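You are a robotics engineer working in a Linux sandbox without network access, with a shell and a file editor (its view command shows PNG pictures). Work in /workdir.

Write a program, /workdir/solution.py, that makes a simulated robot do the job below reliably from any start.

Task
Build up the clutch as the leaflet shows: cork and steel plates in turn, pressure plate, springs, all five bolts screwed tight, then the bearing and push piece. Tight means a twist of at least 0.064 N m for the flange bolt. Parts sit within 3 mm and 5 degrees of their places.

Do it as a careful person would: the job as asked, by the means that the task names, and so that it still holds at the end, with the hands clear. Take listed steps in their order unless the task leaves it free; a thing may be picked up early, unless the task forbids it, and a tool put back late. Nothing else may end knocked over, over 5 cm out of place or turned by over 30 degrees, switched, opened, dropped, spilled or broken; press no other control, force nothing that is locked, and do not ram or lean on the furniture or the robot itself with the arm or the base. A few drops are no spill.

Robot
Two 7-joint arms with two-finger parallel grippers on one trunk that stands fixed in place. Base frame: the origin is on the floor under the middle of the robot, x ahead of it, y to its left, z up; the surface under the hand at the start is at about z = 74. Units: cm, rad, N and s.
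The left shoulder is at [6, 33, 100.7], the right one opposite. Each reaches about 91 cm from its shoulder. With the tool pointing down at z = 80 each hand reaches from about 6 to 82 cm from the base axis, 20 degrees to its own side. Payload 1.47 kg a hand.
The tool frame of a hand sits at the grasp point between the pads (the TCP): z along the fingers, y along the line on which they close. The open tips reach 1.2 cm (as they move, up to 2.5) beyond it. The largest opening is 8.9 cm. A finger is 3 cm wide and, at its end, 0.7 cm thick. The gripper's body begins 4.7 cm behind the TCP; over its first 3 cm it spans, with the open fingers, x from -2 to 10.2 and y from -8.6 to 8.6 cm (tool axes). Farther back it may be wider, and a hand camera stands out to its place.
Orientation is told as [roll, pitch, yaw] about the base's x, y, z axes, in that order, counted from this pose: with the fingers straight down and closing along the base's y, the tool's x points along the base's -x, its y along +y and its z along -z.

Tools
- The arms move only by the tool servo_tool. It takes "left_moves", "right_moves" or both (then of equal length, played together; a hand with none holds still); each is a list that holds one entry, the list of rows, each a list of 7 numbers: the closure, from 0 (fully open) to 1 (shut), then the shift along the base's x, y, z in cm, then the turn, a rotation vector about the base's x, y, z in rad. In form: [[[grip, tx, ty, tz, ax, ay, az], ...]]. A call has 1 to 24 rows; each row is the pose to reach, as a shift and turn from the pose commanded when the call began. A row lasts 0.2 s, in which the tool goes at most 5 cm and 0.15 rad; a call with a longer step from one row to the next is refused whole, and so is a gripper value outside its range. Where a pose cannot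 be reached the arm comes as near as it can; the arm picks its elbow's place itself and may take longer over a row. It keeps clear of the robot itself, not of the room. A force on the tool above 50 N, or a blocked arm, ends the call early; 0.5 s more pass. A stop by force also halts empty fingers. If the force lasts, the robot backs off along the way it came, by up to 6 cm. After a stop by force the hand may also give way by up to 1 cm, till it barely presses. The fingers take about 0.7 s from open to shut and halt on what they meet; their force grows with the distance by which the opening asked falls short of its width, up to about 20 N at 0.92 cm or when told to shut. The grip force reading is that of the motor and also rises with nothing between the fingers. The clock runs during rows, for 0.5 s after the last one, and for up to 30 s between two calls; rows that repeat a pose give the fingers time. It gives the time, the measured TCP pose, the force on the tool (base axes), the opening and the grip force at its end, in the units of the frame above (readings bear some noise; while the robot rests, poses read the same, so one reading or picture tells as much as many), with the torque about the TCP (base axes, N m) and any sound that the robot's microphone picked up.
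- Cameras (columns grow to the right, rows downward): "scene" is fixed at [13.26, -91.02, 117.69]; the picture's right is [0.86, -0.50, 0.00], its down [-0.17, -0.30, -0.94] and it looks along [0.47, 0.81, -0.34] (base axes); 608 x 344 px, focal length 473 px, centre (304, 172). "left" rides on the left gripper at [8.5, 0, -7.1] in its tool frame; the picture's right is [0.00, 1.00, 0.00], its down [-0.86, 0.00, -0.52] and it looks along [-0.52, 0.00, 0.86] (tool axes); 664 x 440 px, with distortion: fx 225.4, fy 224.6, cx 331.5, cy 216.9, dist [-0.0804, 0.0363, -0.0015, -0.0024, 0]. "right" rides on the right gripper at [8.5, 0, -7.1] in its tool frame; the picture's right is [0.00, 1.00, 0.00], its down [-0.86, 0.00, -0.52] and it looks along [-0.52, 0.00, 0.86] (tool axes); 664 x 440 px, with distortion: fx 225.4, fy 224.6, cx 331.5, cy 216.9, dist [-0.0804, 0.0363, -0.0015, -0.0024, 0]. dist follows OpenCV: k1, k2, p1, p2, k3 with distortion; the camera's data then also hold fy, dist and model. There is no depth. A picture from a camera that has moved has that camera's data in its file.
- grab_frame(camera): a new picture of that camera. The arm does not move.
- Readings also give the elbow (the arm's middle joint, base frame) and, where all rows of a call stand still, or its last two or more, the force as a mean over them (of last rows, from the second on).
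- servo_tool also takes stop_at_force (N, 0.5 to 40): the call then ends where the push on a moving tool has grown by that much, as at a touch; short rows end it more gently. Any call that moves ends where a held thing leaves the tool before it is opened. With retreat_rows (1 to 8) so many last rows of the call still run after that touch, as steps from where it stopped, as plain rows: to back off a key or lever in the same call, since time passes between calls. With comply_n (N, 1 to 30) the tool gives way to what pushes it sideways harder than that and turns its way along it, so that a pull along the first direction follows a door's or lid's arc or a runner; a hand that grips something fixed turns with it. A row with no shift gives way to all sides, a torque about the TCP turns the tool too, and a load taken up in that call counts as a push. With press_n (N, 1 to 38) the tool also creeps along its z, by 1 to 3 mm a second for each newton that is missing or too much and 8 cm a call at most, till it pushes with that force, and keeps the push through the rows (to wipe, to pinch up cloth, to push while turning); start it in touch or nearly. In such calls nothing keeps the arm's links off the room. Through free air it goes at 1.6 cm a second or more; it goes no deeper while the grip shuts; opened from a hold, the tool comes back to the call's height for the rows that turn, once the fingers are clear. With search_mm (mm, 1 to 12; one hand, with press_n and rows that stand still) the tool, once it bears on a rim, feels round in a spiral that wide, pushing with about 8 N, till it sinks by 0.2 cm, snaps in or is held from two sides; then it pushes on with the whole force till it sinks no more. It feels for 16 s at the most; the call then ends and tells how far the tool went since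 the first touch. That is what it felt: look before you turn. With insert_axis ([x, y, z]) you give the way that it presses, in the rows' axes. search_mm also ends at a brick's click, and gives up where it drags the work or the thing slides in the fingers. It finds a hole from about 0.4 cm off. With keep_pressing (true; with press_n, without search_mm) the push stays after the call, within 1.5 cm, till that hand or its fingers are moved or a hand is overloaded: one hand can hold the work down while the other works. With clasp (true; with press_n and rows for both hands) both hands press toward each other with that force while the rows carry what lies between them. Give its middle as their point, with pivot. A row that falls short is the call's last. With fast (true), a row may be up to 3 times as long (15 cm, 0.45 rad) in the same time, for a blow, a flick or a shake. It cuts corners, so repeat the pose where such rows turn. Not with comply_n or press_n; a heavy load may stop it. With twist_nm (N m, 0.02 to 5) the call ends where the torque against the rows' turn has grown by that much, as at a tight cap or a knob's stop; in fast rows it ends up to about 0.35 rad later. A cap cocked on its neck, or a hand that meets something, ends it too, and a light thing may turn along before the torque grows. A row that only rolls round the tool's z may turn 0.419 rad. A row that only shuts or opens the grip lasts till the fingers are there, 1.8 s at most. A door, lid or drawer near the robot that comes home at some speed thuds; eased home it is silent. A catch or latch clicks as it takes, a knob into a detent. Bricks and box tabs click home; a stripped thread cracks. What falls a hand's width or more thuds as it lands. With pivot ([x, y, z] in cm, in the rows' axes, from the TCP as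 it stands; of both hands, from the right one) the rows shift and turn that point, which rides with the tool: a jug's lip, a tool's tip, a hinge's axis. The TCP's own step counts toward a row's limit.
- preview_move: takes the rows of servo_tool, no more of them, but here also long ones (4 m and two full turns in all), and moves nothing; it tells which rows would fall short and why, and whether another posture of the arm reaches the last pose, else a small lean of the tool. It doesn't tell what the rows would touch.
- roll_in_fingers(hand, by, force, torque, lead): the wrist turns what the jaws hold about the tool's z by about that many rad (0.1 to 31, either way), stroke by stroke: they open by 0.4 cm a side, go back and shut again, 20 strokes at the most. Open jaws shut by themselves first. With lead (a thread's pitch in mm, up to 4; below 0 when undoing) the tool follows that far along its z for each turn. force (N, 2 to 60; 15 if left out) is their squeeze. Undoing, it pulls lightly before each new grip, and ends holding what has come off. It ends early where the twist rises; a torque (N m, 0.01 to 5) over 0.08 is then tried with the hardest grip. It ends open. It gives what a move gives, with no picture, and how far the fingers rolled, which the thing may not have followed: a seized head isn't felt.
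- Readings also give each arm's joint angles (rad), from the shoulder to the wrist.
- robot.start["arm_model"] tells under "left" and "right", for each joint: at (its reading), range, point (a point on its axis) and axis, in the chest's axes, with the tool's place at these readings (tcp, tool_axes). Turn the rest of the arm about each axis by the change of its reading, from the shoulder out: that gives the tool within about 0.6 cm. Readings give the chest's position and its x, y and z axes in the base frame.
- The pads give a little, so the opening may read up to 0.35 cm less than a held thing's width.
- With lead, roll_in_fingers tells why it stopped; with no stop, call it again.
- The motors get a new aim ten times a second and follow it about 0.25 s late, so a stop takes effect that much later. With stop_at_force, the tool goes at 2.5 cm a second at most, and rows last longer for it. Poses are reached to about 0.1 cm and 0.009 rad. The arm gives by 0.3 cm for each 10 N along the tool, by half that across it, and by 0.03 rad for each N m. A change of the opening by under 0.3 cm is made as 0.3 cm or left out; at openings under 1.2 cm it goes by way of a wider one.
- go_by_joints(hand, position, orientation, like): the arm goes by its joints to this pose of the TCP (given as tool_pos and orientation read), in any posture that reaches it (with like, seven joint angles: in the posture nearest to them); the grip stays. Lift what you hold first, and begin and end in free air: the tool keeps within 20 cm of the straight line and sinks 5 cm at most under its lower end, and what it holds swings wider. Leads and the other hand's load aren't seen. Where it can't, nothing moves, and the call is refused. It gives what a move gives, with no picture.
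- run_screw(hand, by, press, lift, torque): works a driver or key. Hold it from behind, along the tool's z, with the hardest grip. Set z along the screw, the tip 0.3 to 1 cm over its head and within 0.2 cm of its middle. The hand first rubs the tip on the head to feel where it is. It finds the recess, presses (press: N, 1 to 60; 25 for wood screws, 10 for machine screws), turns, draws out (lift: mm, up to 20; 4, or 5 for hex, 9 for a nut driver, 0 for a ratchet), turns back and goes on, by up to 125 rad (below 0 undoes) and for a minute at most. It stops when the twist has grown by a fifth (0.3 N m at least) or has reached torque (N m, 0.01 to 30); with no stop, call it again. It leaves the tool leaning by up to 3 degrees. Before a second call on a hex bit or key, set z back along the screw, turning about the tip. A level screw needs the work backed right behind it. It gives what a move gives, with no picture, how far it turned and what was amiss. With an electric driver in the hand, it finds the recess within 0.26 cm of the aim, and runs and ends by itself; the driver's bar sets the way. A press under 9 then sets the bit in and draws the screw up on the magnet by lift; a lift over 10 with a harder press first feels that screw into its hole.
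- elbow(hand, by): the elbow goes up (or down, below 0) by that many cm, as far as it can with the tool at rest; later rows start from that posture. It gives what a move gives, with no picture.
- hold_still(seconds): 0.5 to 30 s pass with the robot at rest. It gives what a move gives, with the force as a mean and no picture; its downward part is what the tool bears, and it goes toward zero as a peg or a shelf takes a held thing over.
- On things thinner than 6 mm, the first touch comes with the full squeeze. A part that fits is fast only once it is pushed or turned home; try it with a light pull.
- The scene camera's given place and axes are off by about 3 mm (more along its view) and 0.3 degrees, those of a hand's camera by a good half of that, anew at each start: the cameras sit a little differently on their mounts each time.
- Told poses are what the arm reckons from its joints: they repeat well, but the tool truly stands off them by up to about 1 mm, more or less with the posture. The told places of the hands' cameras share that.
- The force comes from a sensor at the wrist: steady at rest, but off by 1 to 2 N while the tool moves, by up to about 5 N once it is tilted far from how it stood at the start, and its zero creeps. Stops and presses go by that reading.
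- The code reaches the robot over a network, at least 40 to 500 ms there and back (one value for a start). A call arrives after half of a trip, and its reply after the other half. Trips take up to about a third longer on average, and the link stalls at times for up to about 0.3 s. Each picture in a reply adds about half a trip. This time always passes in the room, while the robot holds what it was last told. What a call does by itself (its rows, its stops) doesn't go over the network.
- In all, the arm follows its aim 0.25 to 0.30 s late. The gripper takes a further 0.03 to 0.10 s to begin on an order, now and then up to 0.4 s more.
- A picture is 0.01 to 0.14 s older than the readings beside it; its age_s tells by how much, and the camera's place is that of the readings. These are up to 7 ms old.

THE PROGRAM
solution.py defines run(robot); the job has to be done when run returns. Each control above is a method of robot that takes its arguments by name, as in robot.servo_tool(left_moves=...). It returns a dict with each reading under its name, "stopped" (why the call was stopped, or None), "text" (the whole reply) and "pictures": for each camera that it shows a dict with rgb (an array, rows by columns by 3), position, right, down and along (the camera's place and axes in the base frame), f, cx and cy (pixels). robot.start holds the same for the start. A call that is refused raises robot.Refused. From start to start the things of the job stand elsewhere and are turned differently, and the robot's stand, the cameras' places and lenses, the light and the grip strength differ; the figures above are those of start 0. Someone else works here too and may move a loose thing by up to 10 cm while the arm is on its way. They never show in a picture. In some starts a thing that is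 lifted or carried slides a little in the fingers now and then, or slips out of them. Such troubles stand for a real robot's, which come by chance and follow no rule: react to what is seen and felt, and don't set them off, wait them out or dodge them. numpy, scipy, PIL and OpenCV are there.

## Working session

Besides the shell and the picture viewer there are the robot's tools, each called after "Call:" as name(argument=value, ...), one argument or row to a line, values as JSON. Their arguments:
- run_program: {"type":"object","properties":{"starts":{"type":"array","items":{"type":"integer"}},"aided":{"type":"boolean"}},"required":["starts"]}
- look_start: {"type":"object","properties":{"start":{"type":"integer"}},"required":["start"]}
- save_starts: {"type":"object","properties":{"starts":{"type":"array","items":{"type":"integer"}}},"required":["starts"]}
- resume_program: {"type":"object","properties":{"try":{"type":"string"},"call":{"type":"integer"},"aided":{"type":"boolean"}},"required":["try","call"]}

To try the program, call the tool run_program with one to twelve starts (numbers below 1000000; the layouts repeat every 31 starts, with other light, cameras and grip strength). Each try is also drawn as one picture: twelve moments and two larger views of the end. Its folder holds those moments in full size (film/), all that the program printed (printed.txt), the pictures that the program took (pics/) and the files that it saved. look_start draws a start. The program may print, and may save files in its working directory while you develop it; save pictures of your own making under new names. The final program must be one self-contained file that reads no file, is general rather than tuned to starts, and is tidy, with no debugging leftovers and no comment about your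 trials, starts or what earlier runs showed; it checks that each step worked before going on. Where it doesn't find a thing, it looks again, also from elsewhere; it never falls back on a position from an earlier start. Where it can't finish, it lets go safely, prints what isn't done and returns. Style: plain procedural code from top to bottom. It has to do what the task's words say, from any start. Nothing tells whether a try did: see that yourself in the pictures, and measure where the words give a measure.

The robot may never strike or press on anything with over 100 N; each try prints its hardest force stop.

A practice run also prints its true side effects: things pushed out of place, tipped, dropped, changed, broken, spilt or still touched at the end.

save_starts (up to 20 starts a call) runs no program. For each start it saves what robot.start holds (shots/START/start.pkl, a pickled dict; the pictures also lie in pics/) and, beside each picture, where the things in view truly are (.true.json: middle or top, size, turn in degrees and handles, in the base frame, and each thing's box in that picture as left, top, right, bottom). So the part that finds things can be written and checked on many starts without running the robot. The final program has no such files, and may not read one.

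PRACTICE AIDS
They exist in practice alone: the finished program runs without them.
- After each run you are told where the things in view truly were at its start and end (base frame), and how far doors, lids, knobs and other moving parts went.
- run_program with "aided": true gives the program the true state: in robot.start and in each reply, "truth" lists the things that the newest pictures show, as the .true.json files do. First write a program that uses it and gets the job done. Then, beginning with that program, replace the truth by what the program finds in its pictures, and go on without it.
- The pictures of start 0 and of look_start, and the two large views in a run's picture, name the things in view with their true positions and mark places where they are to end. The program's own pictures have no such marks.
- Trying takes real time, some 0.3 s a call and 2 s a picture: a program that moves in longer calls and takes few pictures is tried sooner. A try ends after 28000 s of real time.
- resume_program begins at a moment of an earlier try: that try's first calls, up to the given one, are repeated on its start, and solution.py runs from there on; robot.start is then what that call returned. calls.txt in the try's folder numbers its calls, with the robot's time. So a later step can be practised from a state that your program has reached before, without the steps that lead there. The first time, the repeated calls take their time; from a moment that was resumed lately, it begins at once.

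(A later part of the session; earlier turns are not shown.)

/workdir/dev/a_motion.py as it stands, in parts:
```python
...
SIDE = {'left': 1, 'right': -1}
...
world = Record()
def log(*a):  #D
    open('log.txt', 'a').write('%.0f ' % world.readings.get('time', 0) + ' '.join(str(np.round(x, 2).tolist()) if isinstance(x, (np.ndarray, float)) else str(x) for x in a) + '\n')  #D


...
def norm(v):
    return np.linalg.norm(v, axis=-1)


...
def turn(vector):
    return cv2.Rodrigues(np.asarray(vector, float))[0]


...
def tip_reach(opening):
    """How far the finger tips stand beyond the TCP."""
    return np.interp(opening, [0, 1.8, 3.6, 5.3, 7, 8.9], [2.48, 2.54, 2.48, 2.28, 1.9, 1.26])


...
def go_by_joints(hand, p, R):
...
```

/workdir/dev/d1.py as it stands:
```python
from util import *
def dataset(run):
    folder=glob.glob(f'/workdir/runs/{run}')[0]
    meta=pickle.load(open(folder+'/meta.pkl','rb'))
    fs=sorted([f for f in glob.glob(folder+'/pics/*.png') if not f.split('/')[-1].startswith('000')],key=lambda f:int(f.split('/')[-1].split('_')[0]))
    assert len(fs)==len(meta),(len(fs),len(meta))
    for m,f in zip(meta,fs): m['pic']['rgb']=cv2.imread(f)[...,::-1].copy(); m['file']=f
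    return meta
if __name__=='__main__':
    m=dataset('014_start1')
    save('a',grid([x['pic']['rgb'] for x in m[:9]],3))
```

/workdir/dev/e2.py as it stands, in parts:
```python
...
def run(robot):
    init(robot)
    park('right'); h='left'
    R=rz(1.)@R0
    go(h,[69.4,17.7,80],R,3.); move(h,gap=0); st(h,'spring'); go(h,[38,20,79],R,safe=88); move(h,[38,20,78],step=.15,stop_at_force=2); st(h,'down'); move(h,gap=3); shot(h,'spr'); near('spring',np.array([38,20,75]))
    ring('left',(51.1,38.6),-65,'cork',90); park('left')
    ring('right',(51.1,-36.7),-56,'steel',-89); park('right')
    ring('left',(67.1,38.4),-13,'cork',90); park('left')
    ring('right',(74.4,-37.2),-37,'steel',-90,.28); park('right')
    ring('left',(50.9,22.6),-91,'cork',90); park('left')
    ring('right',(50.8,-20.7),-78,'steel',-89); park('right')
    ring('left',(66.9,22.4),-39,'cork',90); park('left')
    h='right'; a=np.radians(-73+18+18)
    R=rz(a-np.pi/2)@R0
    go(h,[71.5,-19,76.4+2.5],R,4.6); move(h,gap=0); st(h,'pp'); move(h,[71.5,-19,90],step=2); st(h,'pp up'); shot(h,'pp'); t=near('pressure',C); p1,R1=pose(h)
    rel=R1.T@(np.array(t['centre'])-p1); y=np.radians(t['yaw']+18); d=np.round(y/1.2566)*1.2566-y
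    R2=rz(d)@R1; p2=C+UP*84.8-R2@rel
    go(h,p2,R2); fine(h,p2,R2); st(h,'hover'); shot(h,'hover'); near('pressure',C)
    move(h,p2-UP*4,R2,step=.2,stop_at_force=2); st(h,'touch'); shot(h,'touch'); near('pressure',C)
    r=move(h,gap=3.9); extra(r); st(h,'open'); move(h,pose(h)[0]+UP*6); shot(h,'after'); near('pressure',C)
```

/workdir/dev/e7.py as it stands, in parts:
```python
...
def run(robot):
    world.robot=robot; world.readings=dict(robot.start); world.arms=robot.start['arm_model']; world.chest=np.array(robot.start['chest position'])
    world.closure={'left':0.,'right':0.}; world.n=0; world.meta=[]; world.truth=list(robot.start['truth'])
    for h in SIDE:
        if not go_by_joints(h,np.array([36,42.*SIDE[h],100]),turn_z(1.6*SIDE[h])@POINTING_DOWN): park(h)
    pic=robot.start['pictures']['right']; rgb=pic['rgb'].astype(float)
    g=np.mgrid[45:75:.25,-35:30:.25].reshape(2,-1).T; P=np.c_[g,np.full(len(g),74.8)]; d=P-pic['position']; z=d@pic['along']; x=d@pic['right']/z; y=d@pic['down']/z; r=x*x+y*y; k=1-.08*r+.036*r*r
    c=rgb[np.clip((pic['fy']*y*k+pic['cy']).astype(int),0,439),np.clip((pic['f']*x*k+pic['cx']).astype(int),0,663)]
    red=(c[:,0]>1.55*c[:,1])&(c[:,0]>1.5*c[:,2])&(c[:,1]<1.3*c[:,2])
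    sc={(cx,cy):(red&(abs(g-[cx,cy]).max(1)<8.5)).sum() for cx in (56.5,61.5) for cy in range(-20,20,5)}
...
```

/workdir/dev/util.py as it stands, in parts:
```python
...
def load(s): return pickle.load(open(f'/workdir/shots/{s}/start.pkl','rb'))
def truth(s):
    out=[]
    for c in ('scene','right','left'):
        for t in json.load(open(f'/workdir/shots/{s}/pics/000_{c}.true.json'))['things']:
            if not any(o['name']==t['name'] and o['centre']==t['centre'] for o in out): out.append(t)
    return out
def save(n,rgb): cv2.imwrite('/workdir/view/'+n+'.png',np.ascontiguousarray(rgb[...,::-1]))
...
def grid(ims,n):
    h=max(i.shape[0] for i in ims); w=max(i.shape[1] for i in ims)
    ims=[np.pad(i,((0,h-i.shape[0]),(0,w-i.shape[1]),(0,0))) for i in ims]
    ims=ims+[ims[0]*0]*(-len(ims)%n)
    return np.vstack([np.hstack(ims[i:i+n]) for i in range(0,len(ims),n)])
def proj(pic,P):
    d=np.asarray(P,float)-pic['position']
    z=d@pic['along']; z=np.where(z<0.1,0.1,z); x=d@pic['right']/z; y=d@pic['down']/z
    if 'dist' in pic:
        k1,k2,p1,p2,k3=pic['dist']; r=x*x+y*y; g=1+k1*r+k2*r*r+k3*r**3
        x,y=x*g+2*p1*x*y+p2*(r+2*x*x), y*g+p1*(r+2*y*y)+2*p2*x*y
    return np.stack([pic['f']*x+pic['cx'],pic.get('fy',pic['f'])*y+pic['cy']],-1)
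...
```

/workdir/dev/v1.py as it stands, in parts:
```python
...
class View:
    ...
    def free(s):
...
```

```bash
cd /workdir/dev; cat > t5.py <<'EOF'
from d1 import *
np.set_printoptions(precision=2,suppress=True,linewidth=200)
for run in sorted(glob.glob('/workdir/runs/01[45]*')):
    M=dataset(run.split('/')[-1]); T=pickle.load(open(run+'/truth.pkl','rb'))['truth']
    pp=[t for t in T if 'pressure' in t['name']][0]
    for hand in ('left','right'):
        acc={}
        for m in M:
            if m['hand']!=hand or m['name']!='survey': continue
            rgb=cv2.GaussianBlur(m['pic']['rgb'].astype(np.float32),(0,0),.8)+4
            ab=np.dstack([np.log(rgb[...,0]/rgb[...,1]),np.log(rgb[...,2]/rgb[...,1]),np.log(rgb.mean(2))])
            g=ab[:360][(ab[:360,:,0]<-.12)&(ab[:360,:,1]<.1)]; ref=np.median(g,0); acc.setdefault('table',[]).append(ref)
            def s(k,P):
                uv=proj(m['pic'],np.array(P,float).reshape(-1,3)).round().astype(int); ok=(uv[:,0]>60)&(uv[:,0]<600)&(uv[:,1]>3)&(uv[:,1]<240)
                acc.setdefault(k,[]).extend(ab[uv[ok,1],uv[ok,0]]-ref)
            a=np.linspace(0,6.28,30); ci=np.c_[np.cos(a),np.sin(a),0*a]
            for t in T:
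                c=np.array(t['centre'])
                if 'spring' in t['name']: s('spring',c+ci*.3)
                if 'steel' in t['name']: s('steel',c+ci*5.3); s('wood',c+ci*1.5-[0,0,1])
                if 'cork' in t['name']: s('cork',c+ci*5.3); s('wood',c+ci*1.5-[0,0,1])
                if 'pressure' in t['name']: s('pp',c+ci*4.8)
                if 'push' in t['name']: s('push',c+ci*.3+[0,0,.8])
                if 'bearing' in t['name'] and t['tilt']%180<10: s('seal',c+ci*.9+[0,0,.5])
        print(run[-7:],hand[0],' '.join('%s%s'%(k[:3],np.median(v,0)) for k,v in sorted(acc.items()) if len(v)>1).replace('  ',' '))
EOF
python t5.py
```

```text
_start1 l cor[ 0.65 -0.27 0.04] pp[0.28 0.13 0.34] pus[ 0.25 0.17 -0.36] spr[-0.14 0.58 -0.13] ste[0.34 0.08 0.46] tab[-0.31 -0.11 4.33] woo[ 0.49 -0.21 0.29]
_start1 r cor[ 0.55 -0.15 0.27] pp[0.24 0.16 0.6 ] pus[0.29 0.13 0.18] spr[-0.14 0.53 -0.08] ste[0.24 0.16 0.31] tab[-0.33 -0.11 4.41] woo[ 0.47 -0.21 0.36]
_start2 l cor[ 0.64 -0.24 0.09] pus[ 0.3  0.13 -0.43] sea[0.58 0.13 0.17] spr[-0.03 0.55 -0.04] tab[-0.26 -0.18 4.35] woo[ 0.49 -0.2  0.34]
_start2 r cor[ 0.56 -0.1  0.21] pp[0.25 0.17 0.56] pus[ 0.32 0.12 -0.35] sea[0.32 0.2 0.64] spr[-0.12 0.54 -0.28] ste[0.24 0.18 0.24] tab[-0.27 -0.15 4.46] woo[ 0.48 -0.22 0.36]
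start10 l cor[ 0.58 -0.17 0.09] pp[0.27 0.13 0.41] pus[ 0.24 0.15 -0.25] spr[-0.23 0.63 0.11] ste[0.31 0.08 0.41] tab[-0.33 -0.14 4.24] woo[ 0.49 -0.21 0.29]
start10 r cor[ 0.54 -0.14 0.23] pp[0.23 0.13 0.61] pus[0.22 0.15 0.1 ] spr[-0.19 0.6  0.01] ste[0.24 0.14 0.33] tab[-0.35 -0.12 4.27] woo[ 0.46 -0.21 0.31]
start12 l cor[ 0.66 -0.3  0.05] pus[ 0.24 0.17 -0.46] spr[-0.24 0.63 0. ] tab[-0.36 -0.1  4.42] woo[ 0.51 -0.23 0.3 ]
start12 r cor[ 0.65 -0.22 0.27] pp[0.26 0.15 0.61] pus[0.29 0.16 0.18] spr[-0.06 0.49 -0.12] ste[0.26 0.17 0.25] tab[-0.33 -0.12 4.29] woo[ 0.49 -0.22 0.36]
start13 l cor[ 0.65 -0.29 0.05] pus[0.36 0.06 0.15] spr[-0.15 0.58 0.02] tab[-0.35 -0.11 4.25] woo[ 0.49 -0.2  0.35]
start13 r cor[ 0.56 -0.12 0.14] pp[0.25 0.17 0.61] pus[ 0.33 0.13 -0.85] spr[-0.06 0.57 -0.18] ste[0.25 0.18 0.42] tab[-0.26 -0.18 4.1 ] woo[ 0.49 -0.18 0.37]
start15 l cor[ 0.64 -0.24 0.08] pp[0.25 0.16 0.25] pus[ 0.25 0.17 -0.31] sea[0.57 0.12 0.33] spr[-0.18 0.57 -0.09] ste[0.28 0.16 0.09] tab[-0.33 -0.14 4.47] woo[ 0.51 -0.22 0.28]
start15 r cor[ 0.64 -0.24 0.25] pp[0.26 0.16 0.61] pus[0.28 0.15 0.23] spr[-0.14 0.55 -0.19] ste[0.26 0.16 0.33] tab[-0.28 -0.15 4.28] woo[ 0.48 -0.21 0.32]
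start18 l cor[ 0.63 -0.25 0.09] pus[ 0.26 0.09 -0.06] spr[-0.17 0.58 0.03] tab[-0.33 -0.09 4.43] woo[ 0.49 -0.2  0.21]
start18 r cor[ 0.61 -0.21 0.21] pp[0.26 0.14 0.57] pus[ 0.21 0.21 -0.12] spr[-0.22 0.62 0.07] ste[0.25 0.15 0.38] tab[-0.32 -0.11 4.38] woo[ 0.48 -0.21 0.29]
start19 l cor[ 0.63 -0.28 0.05] pus[ 0.24 0.13 -0.3 ] spr[-0.22 0.6 -0.08] tab[-0.35 -0.09 4.4 ] woo[ 0.48 -0.22 0.34]
start19 r cor[ 0.62 -0.26 0.2 ] pp[0.25 0.12 0.58] pus[0.25 0.14 0.1 ] spr[-0.19 0.57 -0.12] ste[0.24 0.16 0.39] tab[-0.34 -0.1  4.25] woo[ 0.47 -0.22 0.35]
start20 l cor[ 0.62 -0.19 0.11] pus[0.25 0.19 0.04] spr[-0.21 0.61 0.14] tab[-0.31 -0.13 4.53] woo[ 0.51 -0.21 0.33]
start20 r cor[ 0.62 -0.21 0.27] pp[0.26 0.15 0.57] pus[ 0.3  0.14 -0.25] spr[-0.12 0.56 -0.05] ste[0.26 0.17 0.29] tab[-0.32 -0.12 4.52] woo[ 0.49 -0.21 0.32]
start22 l cor[ 0.66 -0.28 0.08] pp[0.26 0.15 0.26] pus[ 0.26 0.18 -0.23] spr[-0.16 0.59 0.07] ste[0.28 0.18 0.19] tab[-0.31 -0.07 4.62] woo[ 0.49 -0.21 0.3 ]
start22 r cor[ 0.65 -0.25 0.26] pp[0.26 0.15 0.62] pus[0.28 0.17 0.06] sea[0.75 0.1 0.23] spr[-0.13 0.55 -0.09] ste[0.25 0.18 0.24] tab[-0.32 -0.09 4.46] woo[ 0.48 -0.21 0.35]
start27 l cor[ 0.53 -0.09 0.11] pp[0.28 0.13 0.43] pus[ 0.29 0.15 -0.25] sea[0.46 0.11 0.18] spr[-0.21 0.57 -0.06] ste[0.27 0.14 0.26] tab[-0.34 -0.13 4.23] woo[ 0.49 -0.18 0.3 ]
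start27 r pp[0.24 0.17 0.65] pus[0.23 0.16 0.29] spr[-0.1  0.55 -0.08] ste[0.24 0.17 0.48] tab[-0.34 -0.12 4.31] woo[ 0.48 -0.19 0.12]
start30 l cor[ 0.62 -0.23 0.04] pp[0.26 0.16 0.29] pus[ 0.26 0.16 -0.44] sea[0.5 0.14 0.42] spr[-0.02 0.52 -0.19] ste[0.28 0.16 0.22] tab[-0.34 -0.09 4.33] woo[ 0.5 -0.21 0.25]
start30 r cor[ 0.6 -0.19 0.13] pp[0.24 0.14 0.6 ] pus[ 0.23 0.17 -0.07] spr[-0.19 0.57 -0.2 ] ste[0.25 0.16 0.32] tab[-0.38 -0.04 4.38] woo[ 0.47 -0.22 0.36]
_start5 l cor[ 0.59 -0.17 0.08] pp[0.27 0.14 0.23] pus[ 0.25 0.19 -0.15] sea[0.55 0.13 0.32] spr[-0.15 0.58 0.03] ste[0.29 0.12 0.16] tab[-0.34 -0.11 4.41] woo[ 0.48 -0.21 0.29]
_start5 r cor[ 0.6 -0.21 0.22] pp[0.23 0.13 0.58] pus[ 0.26 0.14 -0.03] spr[-0.  0.35 -0.19] ste[0.24 0.14 0.32] tab[-0.39 -0.06 4.38] woo[ 0.47 -0.23 0.27]
_start9 l cor[ 0.63 -0.25 0.04] pus[ 0.25 0.18 -0.54] spr[-0.18 0.55 -0.17] tab[-0.32 -0.14 4.86] woo[ 0.48 -0.22 0.31]
_start9 r cor[ 0.59 -0.15 0.27] pp[0.26 0.16 0.58] pus[ 0.23 0.17 -0.09] sea[0.68 0.12 0.17] spr[-0.07 0.48 -0.1 ] ste[0.26 0.16 0.17] tab[-0.3 -0.13 4.52] woo[ 0.48 -0.23 0.34]
```

```bash
cd /workdir/dev; cat > t6.py <<'EOF'
import sys
from d1 import *
def mosaic(M,cy,res=.15):
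    X,Y=np.meshgrid(np.arange(100,28,-res),np.arange(cy+80,cy-50,-res),indexing='ij'); P=np.stack([X,Y,X*0+74.2],-1)
    best=np.full(X.shape,1e9); out=np.zeros((*X.shape,3),np.uint8)
    for m in M:
        if m['name']!='survey': continue
        p=m['pic']; uv=proj(p,P).astype(np.float32); d=np.linalg.norm(P-p['position'],axis=-1)
        ok=(uv[...,0]>0)&(uv[...,0]<663)&(uv[...,1]>0)&(uv[...,1]<365)&(uv[...,1]<235+np.maximum(0,abs(uv[...,0]-332)-(45 if m['gap']<4 else 130))*1.2)&(d<best)&(d<60)
        rgb=p['rgb'].astype(np.float32); rgb=np.clip(rgb*90/np.median(rgb[:360,:,1]),0,255).astype(np.uint8)
        out[ok]=cv2.remap(rgb,uv[...,0],uv[...,1],cv2.INTER_LINEAR)[ok]; best[ok]=d[ok]
    for x in range(30,100,10): cv2.putText(out,str(x),(0,int((100-x)/res)+4),0,.4,(255,255,0),1); cv2.line(out,(20,int((100-x)/res)),(40,int((100-x)/res)),(255,255,0))
    for y in range(-40,80,10): cv2.putText(out,'|%d'%y,(int((80-y)/res)-2,10),0,.4,(255,255,0),1)
    return out
ims=[]
for s in sys.argv[1:]:
    run=glob.glob(f'/workdir/runs/01[45]_start{s}')[0]; C=pickle.load(open(run+'/truth.pkl','rb'))['C']
    im=mosaic(dataset(run.split('/')[-1]),C[1]); cv2.putText(im,f'{s} cy={C[1]}',(50,470),0,.6,(255,255,255),2); ims.append(im)
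save('a',grid(ims,2))
EOF
python t6.py 5 9 10 12 27 30
```

```text
(no output)
```

View /workdir/view/a.png

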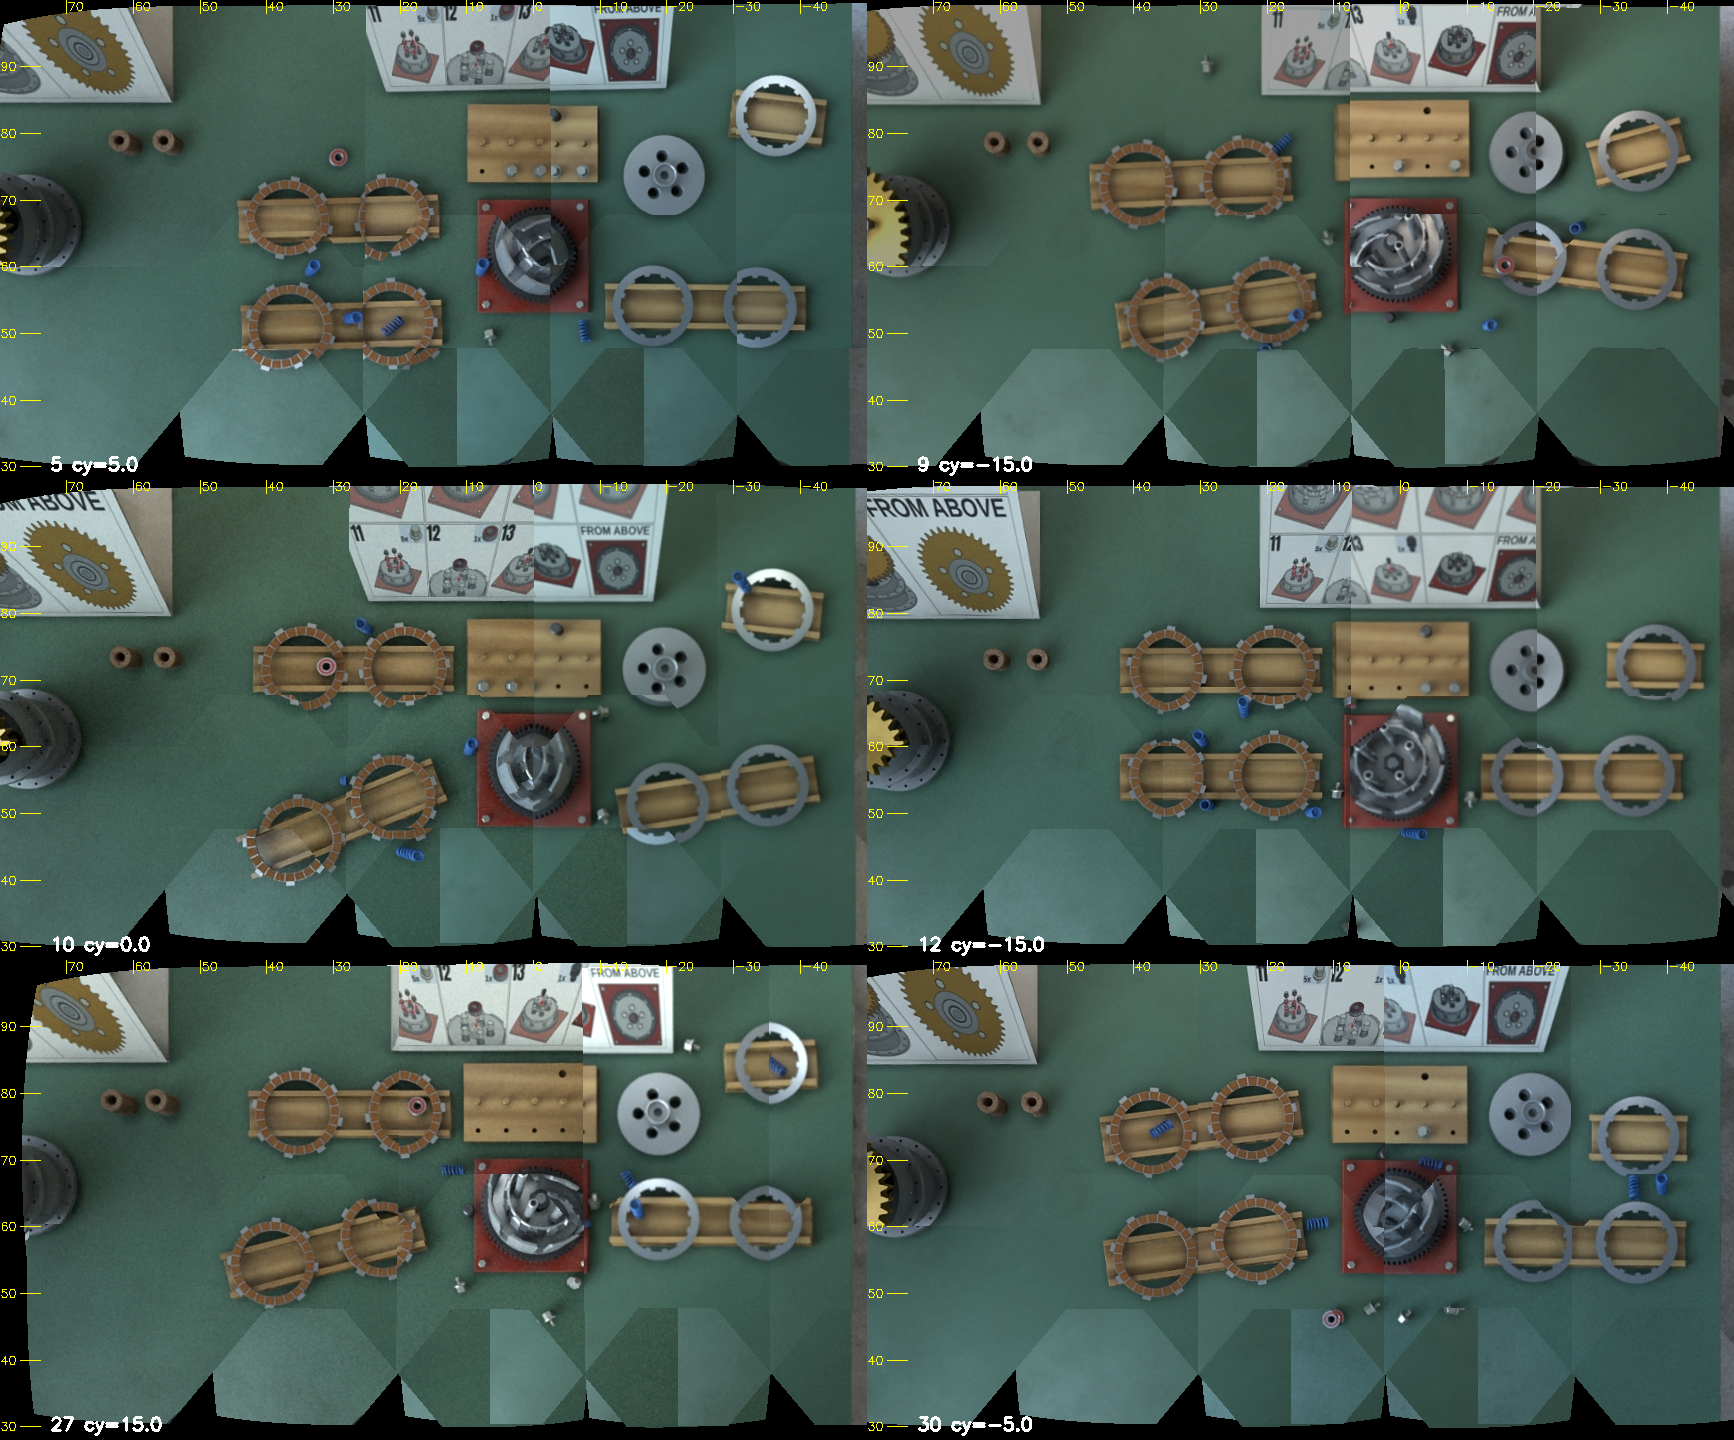

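```bash
cd /workdir
cat > dev/b_views.py <<'EOF'


# ---------------------------------------------------------------- pictures

# Each material's log(R/G) and log(B/G) against the bench mat's, and their spreads.
MATERIALS = {'mat': (0, 0, .065, .065), 'grey': (.29, .1, .085, .11), 'blue': (-.15, .6, .17, .16),
             'wood': (.56, -.24, .12, .09), 'red': (1., .08, .22, .13)}

# The hand as boxes in tool axes: x from and to, y from and to, z from and to.
# A finger's y counts from its pad and its z from its tip.
FINGER_BOXES = [(-1.5, 1.5, 0, .7, -4.7, 0), (-.95, .95, .7, 1.35, -4.7, -1.3), (-1., 1., 0, 2.6, -6.5, -3.6)]


def corners(box):
    return np.array([[x, y, z] for x in box[:2] for y in box[2:4] for z in box[4:]], float)


def on_finger(points, sign, opening):
    return (points + [0, opening / 2, tip_reach(opening)]) * [1, sign, 1]


def aim(view, correction):
    """Places a view's camera: where it is told to be, plus a shift and a turn in its own axes."""
    told = np.array([view.told[axis] for axis in ('right', 'down', 'along')]).T
    view.origin = view.told['position'] + told @ correction[:3]
    view.axes = told @ turn(correction[3:])


def project(view, points):
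    local = (points - view.origin) @ view.axes
    x, y = (local[..., k] / np.maximum(local[..., 2], .5) for k in (0, 1))
    k1, k2, p1, p2, k3 = view.told['dist']
    r = np.minimum(x * x + y * y, 4)
    gain = 1 + r * (k1 + r * (k2 + r * k3))
    u = view.told['f'] * (x * gain + 2 * p1 * x * y + p2 * (r + 2 * x * x)) + view.told['cx']
    v = view.told['fy'] * (y * gain + p1 * (r + 2 * y * y) + 2 * p2 * x * y) + view.told['cy']
    return np.stack([u, np.where(local[..., 2] > .5, v, -999)], -1)


def sample(image, pixels):
    """The image's values at the pixels; zero outside of it."""
    grid = pixels.reshape(-1, pixels.shape[-2], 2).astype(np.float32)
    values = cv2.remap(image, grid, None, cv2.INTER_LINEAR)
    return values.reshape(*pixels.shape[:-1], *image.shape[2:]).astype(np.float32)


def paint_hull(view, mask, points):
    pixels = project(view, points)
    if (pixels[:, 1] > -999).all():
        cv2.fillConvexPoly(mask, cv2.convexHull(np.round(pixels * 8).astype(np.int32)), 1, shift=3)


def make_view(hand, picture, tool, opening):
    """A picture with its camera, the pixels that the hand leaves free, and each material's share of every pixel."""
    view = Record(hand=hand, rgb=picture['rgb'], told={k: v for k, v in picture.items() if k != 'rgb'}, tool=tool)
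    aim(view, world.correction[hand])
    hidden = np.zeros(view.rgb.shape[:2], np.uint8)
    hidden[364:] = 1
    for box in FINGER_BOXES:
        for sign in (-1, 1):
            paint_hull(view, hidden, on_finger(corners(box), sign, opening) @ tool[1].T + tool[0])
    view.free = 1 - cv2.dilate(hidden, np.ones((5, 5), np.uint8))
    rgb = cv2.GaussianBlur(view.rgb.astype(np.float32), (0, 0), .8) + 4
    red, blue, light = np.log(rgb[..., 0] / rgb[..., 1]), np.log(rgb[..., 2] / rgb[..., 1]), rgb.mean(2)
    greenish = (red < -.15) & (blue < .08) & (view.free > 0)
    if greenish.sum() > 3000:
        world.mat_colour[hand] = [np.median(x[greenish]) for x in (red, blue, light)]
    red0, blue0, light0 = world.mat_colour[hand]
    noise = (1.5 / light) ** 2
    odds = {name: np.exp(-.5 * np.minimum((red - red0 - a) ** 2 / (sa * sa + noise) + (blue - blue0 - b) ** 2 / (sb * sb + noise), 80))
            for name, (a, b, sa, sb) in MATERIALS.items()}
    total = sum(odds.values())
    view.share = {name: (255 * odd / total).astype(np.uint8) for name, odd in odds.items()}
    view.share['dark'] = (view.share['grey'] * np.clip(3 - 2 * light / light0, 0, 1)).astype(np.uint8)
    return view
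EOF
cat > dev/dv.py <<'EOF'
from d1 import *
import time
for f in ('a_motion','b_views','c_find','d_plan'):
    try: exec(open(f'/workdir/dev/{f}.py').read())
    except FileNotFoundError: pass
np.set_printoptions(precision=2,suppress=True,linewidth=200)
def log(*a): print(*[np.round(x,2) if isinstance(x,(float,np.ndarray)) else x for x in a])
def setup(s,names=None):
    run=glob.glob(f'/workdir/runs/01[45]_start{s}')[0]
    st=load(s); world.start=st; world.arms=st['arm_model']; world.chest=np.array(st['chest position']); world.readings=dict(st)
    world.correction={h:np.zeros(6) for h in SIDE}; world.mat_colour={h:[-.32,-.12,80] for h in SIDE}
    V=[]
    for m in dataset(run.split('/')[-1]):
        if names and not any(m['name'].startswith(n) for n in names): continue
        v=make_view(m['hand'],m['pic'],m['pose'],m['gap']); v.name=m['name']; V.append(v)
    return V,pickle.load(open(run+'/truth.pkl','rb'))['truth']
def colours(v):
    c={'mat':(0,70,0),'grey':(255,255,255),'blue':(0,80,255),'wood':(170,120,20),'red':(255,0,0)}
    return (sum(v.share[k][...,None]/255.*np.array(c[k]) for k in c)*(.4+.6*v.free[...,None])).astype(np.uint8)
def crop(v,img,c,half=2.6,size=160):
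    uv=project(v,np.array(c,float)); r=half*225/norm(np.array(c)-v.origin)*1.15
    M=np.array([[size/2/r,0,size/2-uv[0]*size/2/r],[0,size/2/r,size/2-uv[1]*size/2/r]])
    return cv2.warpAffine(img,M,(size,size),flags=cv2.INTER_CUBIC)
EOF
cd dev; cat > t7.py <<'EOF'
from dv import *
ims=[]
for s in (5,9,20,27,30,15,13):
    V,T=setup(s,('close flange','close rel','close push'))
    for v in V:
        c=eval(v.name[v.name.index('['):])
        if 'flange' in v.name and c[2]==75.5 and s!=5: continue
        ims+=[crop(v,v.rgb,c,size=130),crop(v,colours(v),c,size=130)]
print(len(ims)); save('a',grid(ims[:108],12))
EOF
python t7.py
```

```text
100
```

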